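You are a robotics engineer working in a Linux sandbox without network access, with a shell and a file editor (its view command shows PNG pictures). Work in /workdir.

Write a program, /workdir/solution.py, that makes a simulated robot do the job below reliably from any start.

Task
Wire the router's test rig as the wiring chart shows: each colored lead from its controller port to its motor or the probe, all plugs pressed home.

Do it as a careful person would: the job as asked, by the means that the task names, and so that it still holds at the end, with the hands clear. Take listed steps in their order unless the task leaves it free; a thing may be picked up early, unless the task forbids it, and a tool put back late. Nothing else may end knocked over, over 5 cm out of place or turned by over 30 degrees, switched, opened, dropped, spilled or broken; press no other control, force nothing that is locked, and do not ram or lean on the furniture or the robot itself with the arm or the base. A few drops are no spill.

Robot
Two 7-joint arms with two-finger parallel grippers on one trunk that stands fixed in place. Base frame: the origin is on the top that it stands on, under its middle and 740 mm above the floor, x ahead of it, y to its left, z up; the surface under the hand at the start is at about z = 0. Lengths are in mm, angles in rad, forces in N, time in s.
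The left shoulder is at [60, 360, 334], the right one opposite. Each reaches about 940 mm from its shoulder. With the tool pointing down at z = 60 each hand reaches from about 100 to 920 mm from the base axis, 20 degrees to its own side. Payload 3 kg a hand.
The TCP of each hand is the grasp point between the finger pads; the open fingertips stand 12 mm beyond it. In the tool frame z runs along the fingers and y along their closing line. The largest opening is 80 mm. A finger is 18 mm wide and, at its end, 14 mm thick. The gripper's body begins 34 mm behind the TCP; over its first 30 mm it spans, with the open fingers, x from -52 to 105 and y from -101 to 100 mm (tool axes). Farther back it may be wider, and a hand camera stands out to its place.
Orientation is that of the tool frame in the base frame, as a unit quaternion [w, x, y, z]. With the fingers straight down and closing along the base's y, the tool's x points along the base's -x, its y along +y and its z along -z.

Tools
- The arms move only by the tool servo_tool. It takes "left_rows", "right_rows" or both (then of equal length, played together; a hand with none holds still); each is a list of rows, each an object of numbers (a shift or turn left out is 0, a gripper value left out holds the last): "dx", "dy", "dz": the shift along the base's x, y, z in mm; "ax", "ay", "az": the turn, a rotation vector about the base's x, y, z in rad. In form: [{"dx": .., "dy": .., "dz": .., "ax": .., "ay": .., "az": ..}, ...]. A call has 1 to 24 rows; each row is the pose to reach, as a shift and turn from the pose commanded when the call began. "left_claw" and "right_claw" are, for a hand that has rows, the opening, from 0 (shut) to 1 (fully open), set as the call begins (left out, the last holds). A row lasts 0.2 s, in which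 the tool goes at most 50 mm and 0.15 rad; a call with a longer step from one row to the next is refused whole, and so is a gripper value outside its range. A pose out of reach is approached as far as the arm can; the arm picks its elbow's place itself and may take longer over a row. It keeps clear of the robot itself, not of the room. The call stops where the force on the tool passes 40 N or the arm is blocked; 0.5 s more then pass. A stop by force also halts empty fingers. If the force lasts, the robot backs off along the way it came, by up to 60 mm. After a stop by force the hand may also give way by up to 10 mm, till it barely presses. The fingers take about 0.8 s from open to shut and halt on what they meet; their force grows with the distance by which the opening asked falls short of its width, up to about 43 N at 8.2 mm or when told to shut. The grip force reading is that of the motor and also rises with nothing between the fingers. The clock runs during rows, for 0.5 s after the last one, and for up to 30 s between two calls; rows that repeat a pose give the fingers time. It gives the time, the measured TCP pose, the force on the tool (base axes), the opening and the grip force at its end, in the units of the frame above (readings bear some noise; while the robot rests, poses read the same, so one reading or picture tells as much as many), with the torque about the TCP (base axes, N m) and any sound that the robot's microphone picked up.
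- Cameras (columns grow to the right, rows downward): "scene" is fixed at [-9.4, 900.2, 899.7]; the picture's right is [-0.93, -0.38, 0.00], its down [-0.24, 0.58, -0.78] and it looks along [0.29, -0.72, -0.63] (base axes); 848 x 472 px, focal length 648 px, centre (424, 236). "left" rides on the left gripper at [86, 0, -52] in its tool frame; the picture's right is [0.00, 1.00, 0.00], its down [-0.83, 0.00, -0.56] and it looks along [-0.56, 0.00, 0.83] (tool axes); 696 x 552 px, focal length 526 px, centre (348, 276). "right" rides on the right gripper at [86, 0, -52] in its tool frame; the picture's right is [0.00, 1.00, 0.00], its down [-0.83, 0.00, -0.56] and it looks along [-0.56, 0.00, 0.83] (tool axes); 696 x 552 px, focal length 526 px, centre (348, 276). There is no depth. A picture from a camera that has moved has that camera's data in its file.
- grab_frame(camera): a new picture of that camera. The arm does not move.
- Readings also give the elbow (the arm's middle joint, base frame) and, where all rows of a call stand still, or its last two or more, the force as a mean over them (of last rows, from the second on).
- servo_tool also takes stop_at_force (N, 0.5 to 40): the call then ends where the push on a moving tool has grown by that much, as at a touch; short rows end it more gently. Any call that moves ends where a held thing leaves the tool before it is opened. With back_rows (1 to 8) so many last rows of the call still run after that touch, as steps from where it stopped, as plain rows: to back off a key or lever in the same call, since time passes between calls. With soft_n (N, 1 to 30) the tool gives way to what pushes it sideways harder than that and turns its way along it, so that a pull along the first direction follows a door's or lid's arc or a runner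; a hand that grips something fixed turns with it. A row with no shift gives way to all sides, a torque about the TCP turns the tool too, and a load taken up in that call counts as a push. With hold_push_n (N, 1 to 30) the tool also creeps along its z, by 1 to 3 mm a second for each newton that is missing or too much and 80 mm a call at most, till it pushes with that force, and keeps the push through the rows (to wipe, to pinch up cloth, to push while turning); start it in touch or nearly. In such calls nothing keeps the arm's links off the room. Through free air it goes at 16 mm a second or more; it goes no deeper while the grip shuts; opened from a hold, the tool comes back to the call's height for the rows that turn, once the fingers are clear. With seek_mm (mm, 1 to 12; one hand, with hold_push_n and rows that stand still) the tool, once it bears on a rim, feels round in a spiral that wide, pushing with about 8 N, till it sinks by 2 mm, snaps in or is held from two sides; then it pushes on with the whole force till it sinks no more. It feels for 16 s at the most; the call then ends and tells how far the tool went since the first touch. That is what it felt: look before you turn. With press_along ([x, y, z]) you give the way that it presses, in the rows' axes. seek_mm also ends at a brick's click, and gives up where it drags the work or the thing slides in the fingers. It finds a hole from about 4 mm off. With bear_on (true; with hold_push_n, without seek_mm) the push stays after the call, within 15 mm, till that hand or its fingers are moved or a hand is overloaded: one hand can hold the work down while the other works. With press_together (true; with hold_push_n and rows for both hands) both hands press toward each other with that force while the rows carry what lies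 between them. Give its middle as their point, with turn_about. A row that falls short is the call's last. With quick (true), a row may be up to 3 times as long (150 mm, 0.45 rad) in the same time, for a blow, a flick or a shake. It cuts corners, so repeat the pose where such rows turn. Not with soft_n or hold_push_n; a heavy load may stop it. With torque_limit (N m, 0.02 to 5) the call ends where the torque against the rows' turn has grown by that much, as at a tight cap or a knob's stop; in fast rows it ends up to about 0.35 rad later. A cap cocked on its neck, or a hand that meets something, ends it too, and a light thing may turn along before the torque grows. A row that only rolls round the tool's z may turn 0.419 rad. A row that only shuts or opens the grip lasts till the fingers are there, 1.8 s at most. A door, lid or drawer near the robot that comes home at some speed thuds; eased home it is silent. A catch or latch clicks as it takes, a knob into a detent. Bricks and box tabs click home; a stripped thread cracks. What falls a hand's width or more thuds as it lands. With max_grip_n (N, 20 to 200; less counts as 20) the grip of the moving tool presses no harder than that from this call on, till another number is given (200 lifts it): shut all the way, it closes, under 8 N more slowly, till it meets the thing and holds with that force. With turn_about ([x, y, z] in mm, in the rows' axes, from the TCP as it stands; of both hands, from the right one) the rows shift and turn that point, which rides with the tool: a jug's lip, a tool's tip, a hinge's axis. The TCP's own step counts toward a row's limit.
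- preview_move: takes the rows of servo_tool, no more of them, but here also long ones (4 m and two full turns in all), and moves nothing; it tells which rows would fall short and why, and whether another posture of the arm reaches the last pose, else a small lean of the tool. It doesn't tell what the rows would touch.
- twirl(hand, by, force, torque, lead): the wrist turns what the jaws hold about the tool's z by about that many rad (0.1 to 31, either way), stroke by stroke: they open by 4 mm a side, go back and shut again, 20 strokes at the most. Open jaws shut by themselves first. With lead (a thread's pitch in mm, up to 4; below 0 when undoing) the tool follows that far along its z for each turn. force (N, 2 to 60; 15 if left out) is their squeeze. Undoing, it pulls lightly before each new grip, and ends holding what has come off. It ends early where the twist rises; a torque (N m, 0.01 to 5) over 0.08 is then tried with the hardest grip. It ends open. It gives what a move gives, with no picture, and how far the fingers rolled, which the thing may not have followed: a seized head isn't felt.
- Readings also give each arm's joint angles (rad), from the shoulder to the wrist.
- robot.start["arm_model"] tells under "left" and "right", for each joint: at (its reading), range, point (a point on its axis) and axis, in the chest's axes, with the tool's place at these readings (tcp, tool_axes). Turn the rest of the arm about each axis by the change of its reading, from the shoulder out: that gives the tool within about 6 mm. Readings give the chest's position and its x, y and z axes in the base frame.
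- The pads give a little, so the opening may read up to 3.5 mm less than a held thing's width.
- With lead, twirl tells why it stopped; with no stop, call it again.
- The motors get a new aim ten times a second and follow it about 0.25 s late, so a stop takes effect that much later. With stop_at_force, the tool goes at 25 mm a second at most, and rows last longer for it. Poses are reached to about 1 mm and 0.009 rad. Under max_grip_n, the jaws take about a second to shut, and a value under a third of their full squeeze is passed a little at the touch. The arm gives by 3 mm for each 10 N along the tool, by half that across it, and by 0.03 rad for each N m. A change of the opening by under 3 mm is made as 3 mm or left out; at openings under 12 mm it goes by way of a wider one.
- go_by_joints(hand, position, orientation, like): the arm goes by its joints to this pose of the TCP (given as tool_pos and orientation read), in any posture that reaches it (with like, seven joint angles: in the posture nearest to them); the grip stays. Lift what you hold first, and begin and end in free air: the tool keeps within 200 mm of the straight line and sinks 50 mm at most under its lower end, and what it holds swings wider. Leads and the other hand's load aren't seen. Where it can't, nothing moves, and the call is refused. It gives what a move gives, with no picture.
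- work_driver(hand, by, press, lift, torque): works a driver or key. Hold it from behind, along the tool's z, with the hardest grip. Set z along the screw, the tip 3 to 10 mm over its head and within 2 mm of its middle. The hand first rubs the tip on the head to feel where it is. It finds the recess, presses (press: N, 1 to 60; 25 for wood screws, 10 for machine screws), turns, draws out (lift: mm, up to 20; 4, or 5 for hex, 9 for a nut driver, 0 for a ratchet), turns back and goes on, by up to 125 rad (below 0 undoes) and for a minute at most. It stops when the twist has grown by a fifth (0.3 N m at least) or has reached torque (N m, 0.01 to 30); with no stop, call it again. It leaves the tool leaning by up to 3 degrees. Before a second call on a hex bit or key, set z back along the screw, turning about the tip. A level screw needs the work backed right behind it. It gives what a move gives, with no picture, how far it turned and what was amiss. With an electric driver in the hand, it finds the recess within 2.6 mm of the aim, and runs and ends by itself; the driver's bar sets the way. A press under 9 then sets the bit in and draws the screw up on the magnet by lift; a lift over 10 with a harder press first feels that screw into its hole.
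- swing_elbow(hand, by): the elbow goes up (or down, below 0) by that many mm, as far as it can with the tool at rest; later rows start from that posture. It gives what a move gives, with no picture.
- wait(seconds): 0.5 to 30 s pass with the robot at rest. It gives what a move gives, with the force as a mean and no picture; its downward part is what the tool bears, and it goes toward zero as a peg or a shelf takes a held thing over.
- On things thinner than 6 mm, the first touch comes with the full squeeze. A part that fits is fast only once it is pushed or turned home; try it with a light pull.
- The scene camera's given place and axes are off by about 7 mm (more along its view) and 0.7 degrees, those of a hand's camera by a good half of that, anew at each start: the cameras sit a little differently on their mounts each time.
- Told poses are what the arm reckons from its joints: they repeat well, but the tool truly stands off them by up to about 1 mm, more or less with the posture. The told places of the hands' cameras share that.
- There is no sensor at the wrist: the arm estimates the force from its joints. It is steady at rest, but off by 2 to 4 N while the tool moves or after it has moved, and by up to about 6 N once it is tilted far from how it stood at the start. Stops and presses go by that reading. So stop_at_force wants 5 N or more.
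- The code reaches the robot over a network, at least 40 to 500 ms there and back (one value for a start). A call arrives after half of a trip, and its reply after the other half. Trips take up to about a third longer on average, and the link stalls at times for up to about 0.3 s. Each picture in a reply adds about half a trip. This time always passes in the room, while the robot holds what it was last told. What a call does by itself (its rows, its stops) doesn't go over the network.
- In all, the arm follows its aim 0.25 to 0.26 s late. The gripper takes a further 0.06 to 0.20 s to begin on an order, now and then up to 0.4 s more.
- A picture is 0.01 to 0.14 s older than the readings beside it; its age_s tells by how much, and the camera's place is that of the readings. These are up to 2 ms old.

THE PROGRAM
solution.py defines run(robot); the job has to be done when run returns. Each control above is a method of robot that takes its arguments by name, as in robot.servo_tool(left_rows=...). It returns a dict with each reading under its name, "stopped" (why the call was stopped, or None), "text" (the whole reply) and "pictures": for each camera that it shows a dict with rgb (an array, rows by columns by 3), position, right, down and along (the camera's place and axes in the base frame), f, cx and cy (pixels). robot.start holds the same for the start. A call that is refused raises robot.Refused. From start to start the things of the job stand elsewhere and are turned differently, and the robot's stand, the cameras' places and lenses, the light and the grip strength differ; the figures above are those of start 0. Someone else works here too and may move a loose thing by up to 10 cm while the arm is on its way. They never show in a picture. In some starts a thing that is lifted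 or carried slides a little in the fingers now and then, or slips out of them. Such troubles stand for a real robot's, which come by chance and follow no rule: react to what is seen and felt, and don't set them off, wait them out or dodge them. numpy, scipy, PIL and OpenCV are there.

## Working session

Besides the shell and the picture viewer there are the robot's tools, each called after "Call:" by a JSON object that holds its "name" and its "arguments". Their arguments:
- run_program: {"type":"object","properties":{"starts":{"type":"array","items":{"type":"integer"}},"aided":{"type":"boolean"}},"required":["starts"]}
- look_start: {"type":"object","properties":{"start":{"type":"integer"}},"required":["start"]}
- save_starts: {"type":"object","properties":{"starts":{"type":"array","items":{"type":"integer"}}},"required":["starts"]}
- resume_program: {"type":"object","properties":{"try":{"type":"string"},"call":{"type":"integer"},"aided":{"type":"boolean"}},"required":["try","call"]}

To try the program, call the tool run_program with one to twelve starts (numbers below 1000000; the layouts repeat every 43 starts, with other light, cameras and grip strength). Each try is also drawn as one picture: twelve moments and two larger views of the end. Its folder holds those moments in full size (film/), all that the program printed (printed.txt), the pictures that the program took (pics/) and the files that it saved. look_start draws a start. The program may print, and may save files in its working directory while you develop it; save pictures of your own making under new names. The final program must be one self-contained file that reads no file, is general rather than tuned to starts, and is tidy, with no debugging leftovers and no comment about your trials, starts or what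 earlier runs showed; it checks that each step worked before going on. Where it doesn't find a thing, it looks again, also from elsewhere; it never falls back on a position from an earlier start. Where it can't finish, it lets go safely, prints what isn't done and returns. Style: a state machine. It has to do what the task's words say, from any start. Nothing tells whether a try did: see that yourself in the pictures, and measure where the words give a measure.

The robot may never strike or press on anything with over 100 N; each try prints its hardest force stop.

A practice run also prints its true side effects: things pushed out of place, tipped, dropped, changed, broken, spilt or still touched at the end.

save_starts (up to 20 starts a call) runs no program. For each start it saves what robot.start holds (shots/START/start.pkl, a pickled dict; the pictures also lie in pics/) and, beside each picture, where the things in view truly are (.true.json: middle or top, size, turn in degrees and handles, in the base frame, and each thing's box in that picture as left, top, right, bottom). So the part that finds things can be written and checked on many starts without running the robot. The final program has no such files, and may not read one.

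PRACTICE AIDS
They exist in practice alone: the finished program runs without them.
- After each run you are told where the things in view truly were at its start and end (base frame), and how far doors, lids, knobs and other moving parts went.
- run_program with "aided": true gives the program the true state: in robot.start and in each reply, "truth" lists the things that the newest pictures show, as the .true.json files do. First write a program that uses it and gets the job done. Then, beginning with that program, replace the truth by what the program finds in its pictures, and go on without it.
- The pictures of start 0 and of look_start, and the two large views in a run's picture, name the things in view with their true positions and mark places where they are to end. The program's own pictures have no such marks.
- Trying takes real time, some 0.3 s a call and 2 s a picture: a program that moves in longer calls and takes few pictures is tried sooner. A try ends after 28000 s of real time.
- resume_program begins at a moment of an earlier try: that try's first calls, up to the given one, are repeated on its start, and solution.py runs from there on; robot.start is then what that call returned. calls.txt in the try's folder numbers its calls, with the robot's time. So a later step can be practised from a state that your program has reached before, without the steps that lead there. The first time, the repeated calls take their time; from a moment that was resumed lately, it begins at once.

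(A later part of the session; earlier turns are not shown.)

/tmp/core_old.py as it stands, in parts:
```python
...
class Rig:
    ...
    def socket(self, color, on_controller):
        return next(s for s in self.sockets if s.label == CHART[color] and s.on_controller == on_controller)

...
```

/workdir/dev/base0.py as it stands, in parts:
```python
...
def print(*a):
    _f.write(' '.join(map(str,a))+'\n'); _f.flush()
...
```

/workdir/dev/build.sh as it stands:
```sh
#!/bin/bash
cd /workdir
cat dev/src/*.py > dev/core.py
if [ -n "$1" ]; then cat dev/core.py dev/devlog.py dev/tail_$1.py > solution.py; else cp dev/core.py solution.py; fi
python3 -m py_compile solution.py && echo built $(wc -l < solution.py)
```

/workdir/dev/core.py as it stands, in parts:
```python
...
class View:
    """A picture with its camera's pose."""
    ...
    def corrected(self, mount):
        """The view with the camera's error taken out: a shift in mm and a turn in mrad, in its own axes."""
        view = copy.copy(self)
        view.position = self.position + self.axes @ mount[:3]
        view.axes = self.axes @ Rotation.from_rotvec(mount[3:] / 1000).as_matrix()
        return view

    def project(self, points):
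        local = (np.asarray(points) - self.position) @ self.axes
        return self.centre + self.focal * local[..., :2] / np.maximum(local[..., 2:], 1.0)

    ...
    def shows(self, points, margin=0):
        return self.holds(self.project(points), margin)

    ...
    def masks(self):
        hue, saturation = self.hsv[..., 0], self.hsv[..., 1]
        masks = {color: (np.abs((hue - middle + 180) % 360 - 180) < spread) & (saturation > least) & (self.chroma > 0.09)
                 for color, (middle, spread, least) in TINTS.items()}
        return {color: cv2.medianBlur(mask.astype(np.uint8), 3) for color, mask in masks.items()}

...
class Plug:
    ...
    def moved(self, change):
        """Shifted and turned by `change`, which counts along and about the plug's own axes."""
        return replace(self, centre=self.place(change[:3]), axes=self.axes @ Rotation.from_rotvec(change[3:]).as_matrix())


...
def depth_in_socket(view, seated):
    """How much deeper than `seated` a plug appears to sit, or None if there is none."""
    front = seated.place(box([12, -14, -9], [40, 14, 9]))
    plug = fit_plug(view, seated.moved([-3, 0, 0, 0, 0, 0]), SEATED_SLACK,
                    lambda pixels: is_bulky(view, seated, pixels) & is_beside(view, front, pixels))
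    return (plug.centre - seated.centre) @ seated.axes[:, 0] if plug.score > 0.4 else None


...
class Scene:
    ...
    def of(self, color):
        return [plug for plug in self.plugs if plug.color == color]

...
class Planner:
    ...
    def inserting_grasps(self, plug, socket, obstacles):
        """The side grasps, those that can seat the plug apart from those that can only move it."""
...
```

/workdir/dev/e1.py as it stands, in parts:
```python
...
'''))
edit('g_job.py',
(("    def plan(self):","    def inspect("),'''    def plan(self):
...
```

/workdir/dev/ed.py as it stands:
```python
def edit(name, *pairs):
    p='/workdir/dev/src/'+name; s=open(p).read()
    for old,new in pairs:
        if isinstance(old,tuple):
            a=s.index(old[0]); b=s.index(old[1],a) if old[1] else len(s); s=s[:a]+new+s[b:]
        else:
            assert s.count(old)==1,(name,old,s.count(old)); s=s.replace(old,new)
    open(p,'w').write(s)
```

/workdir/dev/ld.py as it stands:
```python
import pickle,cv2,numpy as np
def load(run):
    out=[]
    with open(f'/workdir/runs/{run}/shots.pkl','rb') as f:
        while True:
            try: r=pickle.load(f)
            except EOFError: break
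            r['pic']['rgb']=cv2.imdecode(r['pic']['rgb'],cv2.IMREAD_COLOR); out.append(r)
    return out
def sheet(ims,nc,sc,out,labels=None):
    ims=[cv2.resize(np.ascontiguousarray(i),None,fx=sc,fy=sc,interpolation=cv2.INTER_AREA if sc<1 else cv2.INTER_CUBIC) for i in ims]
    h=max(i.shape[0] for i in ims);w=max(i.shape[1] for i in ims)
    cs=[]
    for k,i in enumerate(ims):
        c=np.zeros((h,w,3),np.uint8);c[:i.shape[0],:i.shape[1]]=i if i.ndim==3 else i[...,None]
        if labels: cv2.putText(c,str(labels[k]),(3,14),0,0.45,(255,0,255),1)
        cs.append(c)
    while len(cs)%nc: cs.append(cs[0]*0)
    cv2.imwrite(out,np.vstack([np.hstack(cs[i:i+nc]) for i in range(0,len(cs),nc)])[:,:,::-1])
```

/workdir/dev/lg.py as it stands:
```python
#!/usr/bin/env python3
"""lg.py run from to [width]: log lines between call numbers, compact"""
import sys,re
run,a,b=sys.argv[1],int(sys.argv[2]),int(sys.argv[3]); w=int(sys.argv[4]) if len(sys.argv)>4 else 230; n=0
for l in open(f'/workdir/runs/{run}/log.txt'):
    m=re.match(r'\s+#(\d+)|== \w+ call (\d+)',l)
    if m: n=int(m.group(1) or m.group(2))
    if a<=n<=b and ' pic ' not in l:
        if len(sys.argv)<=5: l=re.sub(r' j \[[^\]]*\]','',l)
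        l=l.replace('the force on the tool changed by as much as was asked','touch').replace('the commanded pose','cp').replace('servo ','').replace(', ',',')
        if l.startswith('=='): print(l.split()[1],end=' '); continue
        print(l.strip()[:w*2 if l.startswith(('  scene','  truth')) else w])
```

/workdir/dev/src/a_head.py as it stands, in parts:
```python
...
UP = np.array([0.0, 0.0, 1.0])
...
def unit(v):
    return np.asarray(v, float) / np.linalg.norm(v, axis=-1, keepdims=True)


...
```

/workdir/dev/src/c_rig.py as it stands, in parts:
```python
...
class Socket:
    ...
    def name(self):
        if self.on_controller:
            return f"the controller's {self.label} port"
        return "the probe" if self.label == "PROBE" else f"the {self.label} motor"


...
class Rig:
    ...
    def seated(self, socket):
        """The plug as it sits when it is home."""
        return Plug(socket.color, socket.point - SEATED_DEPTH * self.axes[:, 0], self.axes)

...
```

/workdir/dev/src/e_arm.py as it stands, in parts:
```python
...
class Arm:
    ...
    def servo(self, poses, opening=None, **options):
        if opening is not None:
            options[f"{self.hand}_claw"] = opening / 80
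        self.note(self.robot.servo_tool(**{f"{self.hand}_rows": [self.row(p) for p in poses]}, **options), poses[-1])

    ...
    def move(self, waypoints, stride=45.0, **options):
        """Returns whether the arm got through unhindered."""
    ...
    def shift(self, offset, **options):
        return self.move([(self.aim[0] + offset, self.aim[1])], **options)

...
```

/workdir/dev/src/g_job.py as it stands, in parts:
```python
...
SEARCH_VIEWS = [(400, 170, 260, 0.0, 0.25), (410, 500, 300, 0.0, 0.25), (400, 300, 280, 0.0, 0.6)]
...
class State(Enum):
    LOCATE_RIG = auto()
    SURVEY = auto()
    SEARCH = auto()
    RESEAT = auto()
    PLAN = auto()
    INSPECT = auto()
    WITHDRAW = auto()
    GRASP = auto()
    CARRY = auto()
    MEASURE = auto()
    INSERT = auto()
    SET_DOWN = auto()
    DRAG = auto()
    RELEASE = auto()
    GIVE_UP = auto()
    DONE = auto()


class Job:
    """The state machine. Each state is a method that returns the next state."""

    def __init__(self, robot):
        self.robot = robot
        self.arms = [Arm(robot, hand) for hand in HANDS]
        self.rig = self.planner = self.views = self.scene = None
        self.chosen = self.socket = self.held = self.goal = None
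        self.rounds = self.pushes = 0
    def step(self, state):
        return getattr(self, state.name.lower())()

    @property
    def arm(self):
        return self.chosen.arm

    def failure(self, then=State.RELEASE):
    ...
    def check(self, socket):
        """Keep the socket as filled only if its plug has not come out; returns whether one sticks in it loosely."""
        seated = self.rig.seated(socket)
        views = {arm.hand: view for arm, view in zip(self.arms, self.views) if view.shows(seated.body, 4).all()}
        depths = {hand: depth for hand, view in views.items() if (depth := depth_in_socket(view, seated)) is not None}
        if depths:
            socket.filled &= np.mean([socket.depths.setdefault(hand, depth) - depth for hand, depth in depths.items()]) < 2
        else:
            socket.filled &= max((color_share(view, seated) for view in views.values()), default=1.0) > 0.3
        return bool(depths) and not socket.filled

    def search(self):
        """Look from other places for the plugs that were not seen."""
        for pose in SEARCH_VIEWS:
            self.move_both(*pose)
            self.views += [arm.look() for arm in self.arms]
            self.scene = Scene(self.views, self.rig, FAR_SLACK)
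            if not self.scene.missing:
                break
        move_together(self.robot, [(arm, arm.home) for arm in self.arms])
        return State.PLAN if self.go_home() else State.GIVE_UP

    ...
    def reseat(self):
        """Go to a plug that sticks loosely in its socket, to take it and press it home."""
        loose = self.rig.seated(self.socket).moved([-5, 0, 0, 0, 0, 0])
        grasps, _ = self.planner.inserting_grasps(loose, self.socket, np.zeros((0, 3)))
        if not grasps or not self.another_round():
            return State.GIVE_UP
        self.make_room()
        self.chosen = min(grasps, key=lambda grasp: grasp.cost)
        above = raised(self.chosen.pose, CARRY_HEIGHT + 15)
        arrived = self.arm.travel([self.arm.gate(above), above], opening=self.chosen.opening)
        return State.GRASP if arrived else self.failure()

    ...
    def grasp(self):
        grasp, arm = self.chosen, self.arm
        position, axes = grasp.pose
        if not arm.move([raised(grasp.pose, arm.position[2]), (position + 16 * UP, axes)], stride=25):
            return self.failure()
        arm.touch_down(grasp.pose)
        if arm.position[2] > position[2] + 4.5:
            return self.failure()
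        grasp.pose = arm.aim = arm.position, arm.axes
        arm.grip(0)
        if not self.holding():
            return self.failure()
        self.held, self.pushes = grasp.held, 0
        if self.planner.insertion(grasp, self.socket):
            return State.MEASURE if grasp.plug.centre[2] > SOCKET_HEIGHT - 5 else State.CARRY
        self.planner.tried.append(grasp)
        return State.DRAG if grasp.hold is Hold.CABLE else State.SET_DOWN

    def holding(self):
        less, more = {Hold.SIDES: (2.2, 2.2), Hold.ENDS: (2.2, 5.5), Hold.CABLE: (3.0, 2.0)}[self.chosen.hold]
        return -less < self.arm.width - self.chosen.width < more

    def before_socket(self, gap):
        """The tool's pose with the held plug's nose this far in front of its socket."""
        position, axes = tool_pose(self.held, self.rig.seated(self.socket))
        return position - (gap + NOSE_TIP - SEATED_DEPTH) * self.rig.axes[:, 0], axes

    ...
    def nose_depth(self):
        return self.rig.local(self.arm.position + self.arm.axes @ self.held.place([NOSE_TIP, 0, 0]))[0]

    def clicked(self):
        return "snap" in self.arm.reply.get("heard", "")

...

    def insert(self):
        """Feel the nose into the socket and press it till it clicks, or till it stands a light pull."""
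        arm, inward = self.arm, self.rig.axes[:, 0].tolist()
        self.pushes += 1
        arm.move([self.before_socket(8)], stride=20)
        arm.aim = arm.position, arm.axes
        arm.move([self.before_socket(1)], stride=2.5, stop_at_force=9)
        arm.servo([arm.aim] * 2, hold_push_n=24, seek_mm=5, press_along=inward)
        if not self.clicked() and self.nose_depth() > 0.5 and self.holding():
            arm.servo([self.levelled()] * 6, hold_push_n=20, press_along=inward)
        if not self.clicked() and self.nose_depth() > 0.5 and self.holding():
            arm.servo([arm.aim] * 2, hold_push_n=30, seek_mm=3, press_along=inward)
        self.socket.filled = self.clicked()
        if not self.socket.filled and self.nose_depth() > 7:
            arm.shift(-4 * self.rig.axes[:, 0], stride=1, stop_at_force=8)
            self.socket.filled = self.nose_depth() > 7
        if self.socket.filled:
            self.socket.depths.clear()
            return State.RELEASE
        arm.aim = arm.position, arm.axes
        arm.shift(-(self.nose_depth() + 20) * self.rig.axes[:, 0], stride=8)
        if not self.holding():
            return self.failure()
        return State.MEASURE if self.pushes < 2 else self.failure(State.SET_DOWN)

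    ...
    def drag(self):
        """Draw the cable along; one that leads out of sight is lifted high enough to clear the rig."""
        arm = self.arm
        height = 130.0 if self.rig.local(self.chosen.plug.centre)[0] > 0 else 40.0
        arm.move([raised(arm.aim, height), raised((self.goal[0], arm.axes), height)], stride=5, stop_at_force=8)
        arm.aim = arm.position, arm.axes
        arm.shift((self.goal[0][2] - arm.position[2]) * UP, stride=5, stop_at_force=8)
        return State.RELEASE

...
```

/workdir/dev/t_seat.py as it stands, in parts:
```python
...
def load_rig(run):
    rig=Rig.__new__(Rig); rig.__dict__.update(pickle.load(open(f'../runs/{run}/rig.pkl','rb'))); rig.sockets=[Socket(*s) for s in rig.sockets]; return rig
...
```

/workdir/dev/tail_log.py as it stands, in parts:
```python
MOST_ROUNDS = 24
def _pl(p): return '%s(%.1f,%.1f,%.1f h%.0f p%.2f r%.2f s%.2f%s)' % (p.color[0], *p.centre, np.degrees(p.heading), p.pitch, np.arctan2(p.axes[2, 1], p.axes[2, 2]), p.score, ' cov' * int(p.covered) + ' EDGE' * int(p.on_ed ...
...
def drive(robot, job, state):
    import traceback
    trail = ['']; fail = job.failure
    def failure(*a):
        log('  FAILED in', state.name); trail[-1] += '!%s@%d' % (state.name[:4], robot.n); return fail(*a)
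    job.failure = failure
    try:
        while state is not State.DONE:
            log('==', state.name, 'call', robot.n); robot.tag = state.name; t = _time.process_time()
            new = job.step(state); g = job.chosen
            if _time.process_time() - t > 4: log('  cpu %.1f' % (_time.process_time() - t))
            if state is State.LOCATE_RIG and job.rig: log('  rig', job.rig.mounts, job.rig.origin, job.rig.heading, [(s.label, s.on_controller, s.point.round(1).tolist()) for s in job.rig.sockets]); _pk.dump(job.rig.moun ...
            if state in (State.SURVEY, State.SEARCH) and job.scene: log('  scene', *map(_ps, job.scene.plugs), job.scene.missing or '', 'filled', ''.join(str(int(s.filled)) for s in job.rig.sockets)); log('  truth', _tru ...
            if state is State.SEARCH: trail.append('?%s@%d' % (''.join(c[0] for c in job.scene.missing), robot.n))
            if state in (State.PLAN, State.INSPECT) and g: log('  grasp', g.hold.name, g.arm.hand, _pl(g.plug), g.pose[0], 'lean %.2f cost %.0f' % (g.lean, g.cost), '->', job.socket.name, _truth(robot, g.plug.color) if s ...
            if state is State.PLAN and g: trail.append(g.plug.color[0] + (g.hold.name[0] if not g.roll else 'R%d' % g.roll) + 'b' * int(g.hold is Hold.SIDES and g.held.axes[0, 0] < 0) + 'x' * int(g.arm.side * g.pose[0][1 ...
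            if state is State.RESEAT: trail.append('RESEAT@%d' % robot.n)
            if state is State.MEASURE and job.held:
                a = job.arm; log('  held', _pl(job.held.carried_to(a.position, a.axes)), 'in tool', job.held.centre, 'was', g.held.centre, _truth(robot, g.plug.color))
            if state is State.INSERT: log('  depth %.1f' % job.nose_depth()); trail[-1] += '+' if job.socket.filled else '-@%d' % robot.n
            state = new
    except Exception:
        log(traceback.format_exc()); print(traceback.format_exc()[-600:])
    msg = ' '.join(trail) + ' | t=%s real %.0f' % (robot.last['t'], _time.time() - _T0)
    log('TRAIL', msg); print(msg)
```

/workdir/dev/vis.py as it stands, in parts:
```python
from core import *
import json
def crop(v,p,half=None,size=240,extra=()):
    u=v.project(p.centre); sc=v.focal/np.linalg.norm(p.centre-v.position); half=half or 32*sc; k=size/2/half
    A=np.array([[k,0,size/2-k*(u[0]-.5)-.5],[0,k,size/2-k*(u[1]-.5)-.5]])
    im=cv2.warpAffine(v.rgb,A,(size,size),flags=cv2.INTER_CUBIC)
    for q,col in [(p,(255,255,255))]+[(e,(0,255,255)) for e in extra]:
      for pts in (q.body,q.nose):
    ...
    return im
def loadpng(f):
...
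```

```bash
cd /workdir/dev; cat > e2.py <<'E'
from ed import edit
edit('g_job.py',
('''        return getattr(self, state.name.lower())()
''','''        try:
            return getattr(self, state.name.lower())()
        except self.robot.Refused as refusal:
            print(f"A call was refused in the state {state.name}: {refusal}")
            return AFTER_REFUSAL.get(state, State.GIVE_UP)
'''),
('''class Job:''','''AFTER_REFUSAL = {State.CARRY: State.SET_DOWN, State.MEASURE: State.SET_DOWN, State.INSERT: State.SET_DOWN,
                 State.INSPECT: State.RELEASE, State.GRASP: State.RELEASE, State.SET_DOWN: State.RELEASE,
                 State.DRAG: State.RELEASE, State.GIVE_UP: State.DONE}


class Job:'''),
('''        """Look from other places for the plugs that were not seen."""
        for pose in SEARCH_VIEWS:''','''        """Look from other places, for plugs that were not seen or for a place to take hold of."""
        missing = self.scene.missing
        for pose in SEARCH_VIEWS:'''),
("            if not self.scene.missing:\n                break","            if missing and not self.scene.missing:\n                break"),
('''        arm.shift((self.goal[0][2] - arm.position[2]) * UP, stride=5, stop_at_force=8)
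''','''        slacken = 15 * unit((self.chosen.pose[0] - arm.position) * [1, 1, 0] + 1e-6)
        arm.shift(slacken + (self.goal[0][2] - arm.position[2]) * UP, stride=5, stop_at_force=8)
'''))
E
python3 e2.py; sed -i 's/^MOST_ROUNDS = 24/MOST_ROUNDS = 28/' tail_log.py; ./build.sh log; python3 lg.py 024_start5 186 232 170
```

```text
built 1643
#186 t=360.3 l n=11 [413.8,375.3,379.9] F [-0.7,0.3,-0.8] w 40.8
scene b(456,361 h64 s0.9) r(385,-238 h-120 s0.9) g(247,106 h26 s0.8) y(264,-352 h-132 s0.7)  filled 00111100
truth g(247,106,8 h26 t90) g(458,-4,46 h0 t89) y(458,-108,46 h0 t90) y(264,-351,8 h49 t90) r(458,48,46 h0 t89) r(385,-239,8 h60 t90) b(456,361,8 h64 t90) b(458,-57,46 h1 t90)
PLAN #189 t=365.4 l n=6 [398.6,620.8,399.2] F [1.2,-1.7,-1.2] w 40.8
#189 t=365.4 r n=6 [400.0,-620.3,400.1] F [-0.5,0.9,0.3] w 31.3
grasp ENDS left r(385.1,-239.0,7.5 h-120 p-0.00 r0.00 s0.88) [ 378.62 -235.29   22.61] lean 0.28 cost 35 -> the X motor
INSPECT #193 t=375.2 l n=20 [382.4,-154.1,209.7] F [1.1,1.2,-0.5] w 40.8
#194 t=377.3 l n=6 [379.2,-235.6,84.9] F [1.0,-0.9,-0.7] w 40.8
grasp ENDS left r(384.6,-238.9,7.5 h-120 p-0.00 r0.00 s0.96) [ 378.1  -235.21   22.61] lean 0.28 cost 35 -> the X motor r(458,48,46 h0 t89) r(385,-239,8 h60 t90)
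GRASP #196 t=379.8 l n=3 [379.4,-235.9,38.4] F [1.6,-0.8,-0.4] w 40.8
#197 t=381.9 l n=6 [377.7,-235.0,23.6] F [1.8,-0.5,0.5] w 40.8 {'stop_at_force': 6}
#198 t=383.2 l n=1 [377.3,-235.5,23.6] F [0.0,-0.2,2.5] w 30.8
SET_DOWN #199 t=384.5 l n=2 [378.1,-234.8,69.5] F [1.5,-1.0,-0.4] w 30.8
#202 t=390.6 l n=8 [285.9,-183.2,69.3] F [1.2,0.9,0.6] w 30.8
#203 t=391.9 l n=2 [286.4,-182.2,32.7] F [0.9,-0.7,-1.3] w 30.8
#204 t=393.9 l n=4 [286.8,-182.7,23.7] F [0.5,-0.5,-0.5] w 30.8 {'stop_at_force': 6} stopped in row 4 (left hand): touch; cp now li
RELEASE #205 t=395.2 l n=1 [286.9,-182.7,23.8] F [0.5,-1.2,-0.2] w 40.8
SURVEY #206 t=396.7 l n=3 [285.8,-182.6,79.6] F [0.0,-0.7,-1.8] w 40.8
#208 t=402.0 l n=20 [409.0,300.6,354.0] F [1.5,-2.1,-1.1] w 40.8
#209 t=403.6 l n=3 [414.0,375.7,379.7] F [1.6,-1.4,-2.3] w 40.8
#211 t=407.2 r n=11 [414.8,-375.2,380.2] F [2.8,-0.3,-2.0] w 31.3
scene b(456,361 h64 s1.0) r(294,-191 h-146 s0.9 EDGE) g(249,106 h30 s0.8) r(456,88 h0 s0.8) y(263,-351 h-133 s0.7)  filled 00111000
truth g(247,106,8 h26 t90) g(458,-4,46 h0 t89) y(458,-108,46 h0 t90) y(264,-351,8 h49 t90) r(458,48,46 h0 t90) r(293,-190,8 h31 t90) b(456,361,8 h64 t90) b(458,-57,46 h1 t90)
RESEAT #214 t=412.9 l n=6 [399.2,620.0,399.9] F [0.7,-1.0,-1.1] w 40.8
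#214 t=412.9 r n=6 [399.4,-620.2,399.9] F [0.2,2.6,-0.2] w 31.3
#216 t=418.4 l n=20 [449.7,47.2,94.9] F [-0.1,-0.5,0.3] w 31.9
GRASP #217 t=419.7 l n=2 [449.3,47.9,70.4] F [1.6,-0.4,-1.0] w 31.9
#218 t=421.8 l n=6 [451.2,47.2,53.9] F [0.0,-1.3,0.3] w 31.9 {'stop_at_force': 6}
#219 t=423.1 l n=1 [450.9,47.7,53.8] F [0.4,0.7,0.7] w 19.2
MEASURE #220 t=424.4 l n=2 [421.3,47.5,54.2] F [2.5,-0.5,-1.3] w 19.2   {'heard': 'pop'}
held r(430.4,47.8,46.4 h0 p0.00 r-0.00 s0.87) in tool [ 7.42 -0.35  9.42] was [ 0.37 -0.    8.25] r(429,48,46 h0 t90) r(294,-190,8 h30 t90)
INSERT #222 t=426.2 l n=1 [431.7,47.2,53.9] F [-1.9,-2.0,-0.9] w 19.2
#223 t=427.9 l n=3 [438.8,47.1,53.8] F [-0.1,-0.6,-0.5] w 19.2 {'stop_at_force': 9}
#224 t=432.3 l n=2 [451.1,47.5,54.0] F [-1.4,-0.7,-1.3] w 19.2 {'hold_push_n': 24,'seek_mm': 5} stopped in row 2 (left hand): it sank and bears again,or is held from two 
depth 10.9
RELEASE #225 t=433.6 l n=1 [451.2,47.5,54.0] F [-0.5,-1.0,-1.6] w 31.3
#226 t=435.1 l n=3 [431.0,47.7,78.9] F [2.3,-1.5,-1.5] w 31.3
SURVEY #228 t=439.2 l n=14 [415.0,375.0,379.6] F [0.5,-2.2,-0.6] w 31.3
#230 t=442.9 r n=11 [414.1,-375.0,379.8] F [1.5,-1.5,-0.7] w 31.3
scene b(456,361 h64 s1.0) r(293,-189 h-152 s0.8) g(246,106 h26 s0.8) y(263,-351 h-133 s0.7)  filled 00111100
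truth g(247,106,8 h26 t90) g(458,-4,46 h0 t89) y(458,-108,46 h0 t90) y(263,-351,8 h48 t90) r(458,48,46 h0 t89) r(294,-190,8 h30 t90) b(455,360,8 h64 t90) b(458,-57,46 h1 t90)
PLAN 
```

```bash
cd /workdir/dev; cat > t_seat2.py <<'E'
from t_seat import *
for run in sorted(glob.glob('../runs/'+sys.argv[1])):
    run=run.split('/')[-1]; rig=load_rig(run); D={}
    for r in [r for r in load(run) if r['tag']=='SURVEY' and r['truth']]:
        v=View(r['pic']).corrected(rig.mounts[r['cam']])
        for i,s in enumerate(rig.sockets):
            g=rig.seated(s)
            if not v.shows(g.body,4).all(): continue
            T=[t for t in r['truth'] if t['name'].endswith('plug') and np.linalg.norm(np.array(t['centre'])-g.centre)<9]
            if T:
                d=depth_in_socket(v,g); D.setdefault((i,r['cam'][0]),[]).append((r['n'],None if d is None else d-(T[0]['centre'][0]-458)))
    for k,d in sorted(D.items()):
        x=np.array([np.nan if b is None else b for a,b in d]); m=np.nanmedian(x)
        bad=[(a,None if b is None else round(b-m,1)) for a,b in d if b is None or abs(b-m)>1.2]
        if bad or abs(m)>1.5: print(run,k,len(d),'median %.1f'%m,bad)
E
python3 t_seat2.py '024*' 2>&1 | grep -v Warn
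```

```text
024_start1 (4, 'l') 3 median 1.6 []
024_start1 (5, 'l') 12 median 1.6 []
024_start10 (5, 'l') 22 median -0.3 [(79, np.float64(-1.3))]
024_start11 (3, 'l') 11 median 1.7 []
024_start11 (4, 'l') 14 median 1.9 []
024_start11 (5, 'l') 13 median 1.6 []
024_start22 (0, 'r') 9 median 1.5 []
024_start22 (3, 'l') 10 median 0.4 [(250, np.float64(-3.7)), (277, np.float64(-2.7))]
024_start22 (3, 'r') 10 median 2.5 []
024_start22 (4, 'r') 7 median 2.2 []
024_start22 (5, 'r') 16 median 2.0 []
024_start5 (3, 'l') 13 median 2.2 []
024_start5 (4, 'l') 8 median 2.3 []
024_start5 (4, 'r') 8 median 1.6 []
024_start5 (5, 'l') 12 median 2.1 [(212, np.float64(-4.2)), (231, np.float64(-4.5))]
024_start5 (6, 'l') 1 median 2.1 []
024_start5 (7, 'l') 2 median 2.0 []
```

```bash
cd /workdir/dev; cat vis.py; python3 - <<'E'
from t_seat import *
ims=[];labs=[]
for run,ns,i in (('024_start5',(187,212,231),5),('024_start22',(225,250,277),3)):
    rig=load_rig(run)
    for r in load(run):
        if r['n'] in ns:
            v=View(r['pic']).corrected(rig.mounts[r['cam']]); g=rig.seated(rig.sockets[i]); c=v.project(g.centre).astype(int)
            im=v.rgb.copy(); m=v.masks[g.color]
            crop=lambda a: cv2.resize(a[max(0,c[1]-40):c[1]+40,c[0]-40:c[0]+40],None,fx=3,fy=3,interpolation=cv2.INTER_NEAREST)
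            ims+=[crop(im),crop(m*255)]; labs+=[r['n'],'']
sheet(ims,6,1,'g.png',labs)
E
```

```text
from core import *
import json
def crop(v,p,half=None,size=240,extra=()):
    u=v.project(p.centre); sc=v.focal/np.linalg.norm(p.centre-v.position); half=half or 32*sc; k=size/2/half
    A=np.array([[k,0,size/2-k*(u[0]-.5)-.5],[0,k,size/2-k*(u[1]-.5)-.5]])
    im=cv2.warpAffine(v.rgb,A,(size,size),flags=cv2.INTER_CUBIC)
    for q,col in [(p,(255,255,255))]+[(e,(0,255,255)) for e in extra]:
      for pts in (q.body,q.nose):
        h=(hull_of(v,pts)-u)*k+size/2-.5; cv2.polylines(im,[(h*16).astype(np.int32)],True,col,1,cv2.LINE_AA,4)
    return im
def loadpng(f):
    j=json.load(open(f[:-4]+'.json')); j['rgb']=cv2.imread(f)[:,:,::-1].copy(); return j
def tool_of(pic):
    v=View(pic); s,c=0.5592,0.829
    Rc=np.array([[0,-c,-s],[1,0,0],[0,-s,c]]); R=v.axes@Rc.T; return v.position-R@[86,0,-52],R
```

View /workdir/dev/g.png

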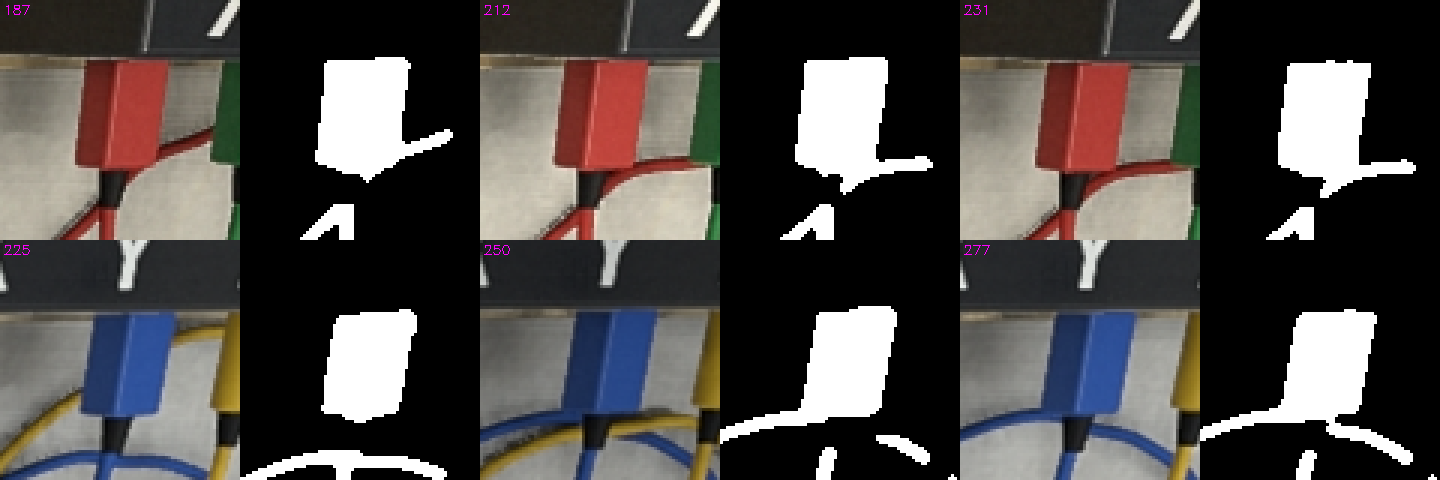

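```bash
cd /workdir/dev; cat > e3.py <<'E'
from ed import edit
edit('g_job.py',
("    INSERT = auto()\n","    INSERT = auto()\n    PRESS = auto()\n"),
('''State.INSERT: State.SET_DOWN,
                 State.INSPECT: State.RELEASE, State.GRASP: State.RELEASE, State.SET_DOWN: State.RELEASE,
                 State.DRAG: State.RELEASE, State.GIVE_UP: State.DONE}''','''State.INSERT: State.SET_DOWN,
                 State.INSPECT: State.RELEASE, State.GRASP: State.RELEASE, State.PRESS: State.RELEASE,
                 State.SET_DOWN: State.RELEASE, State.DRAG: State.RELEASE, State.GIVE_UP: State.DONE}'''),
("socket.filled &= np.mean([socket.depths.setdefault(hand, depth) - depth for hand, depth in depths.items()]) < 2",
 "socket.filled &= min([socket.depths.setdefault(hand, depth) - depth for hand, depth in depths.items()]) < 2"),
('''        loose = self.rig.seated(self.socket).moved([-5, 0, 0, 0, 0, 0])
        grasps, _ = self.planner.inserting_grasps(loose, self.socket, np.zeros((0, 3)))
''','''        seated = self.rig.seated(self.socket)
        grasps, _ = self.planner.inserting_grasps(seated.moved([-5, 0, 0, 0, 0, 0]), self.socket, np.zeros((0, 3)))
'''),
("        self.chosen = min(grasps, key=lambda grasp: grasp.cost)\n","        self.chosen = replace(min(grasps, key=lambda grasp: grasp.cost), plug=seated)\n"),
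("return State.MEASURE if grasp.plug.centre[2] >","return State.PRESS if grasp.plug.centre[2] >"),
(("    def insert(self):","        if not self.clicked() and self.nose_depth() > 0.5 and self.holding():\n            arm.servo([self.levelled"),'''    def insert(self):
        """Feel the nose into the socket and push."""
        arm = self.arm
        arm.move([self.before_socket(8)], stride=20)
        arm.aim = arm.position, arm.axes
        arm.move([self.before_socket(1)], stride=2.5, stop_at_force=9)
        arm.servo([arm.aim] * 2, hold_push_n=24, seek_mm=5, press_along=self.rig.axes[:, 0].tolist())
        return State.PRESS

    def press(self):
        """Press on till the plug has clicked or stands a light pull; else back off for another try."""
        arm, inward = self.arm, self.rig.axes[:, 0].tolist()
        self.pushes += 1
'''))
E
python3 e3.py; sed -i 's/if state is State.INSERT: log/if state is State.PRESS: log/' tail_log.py; ./build.sh log
```

```text
built 1649
```

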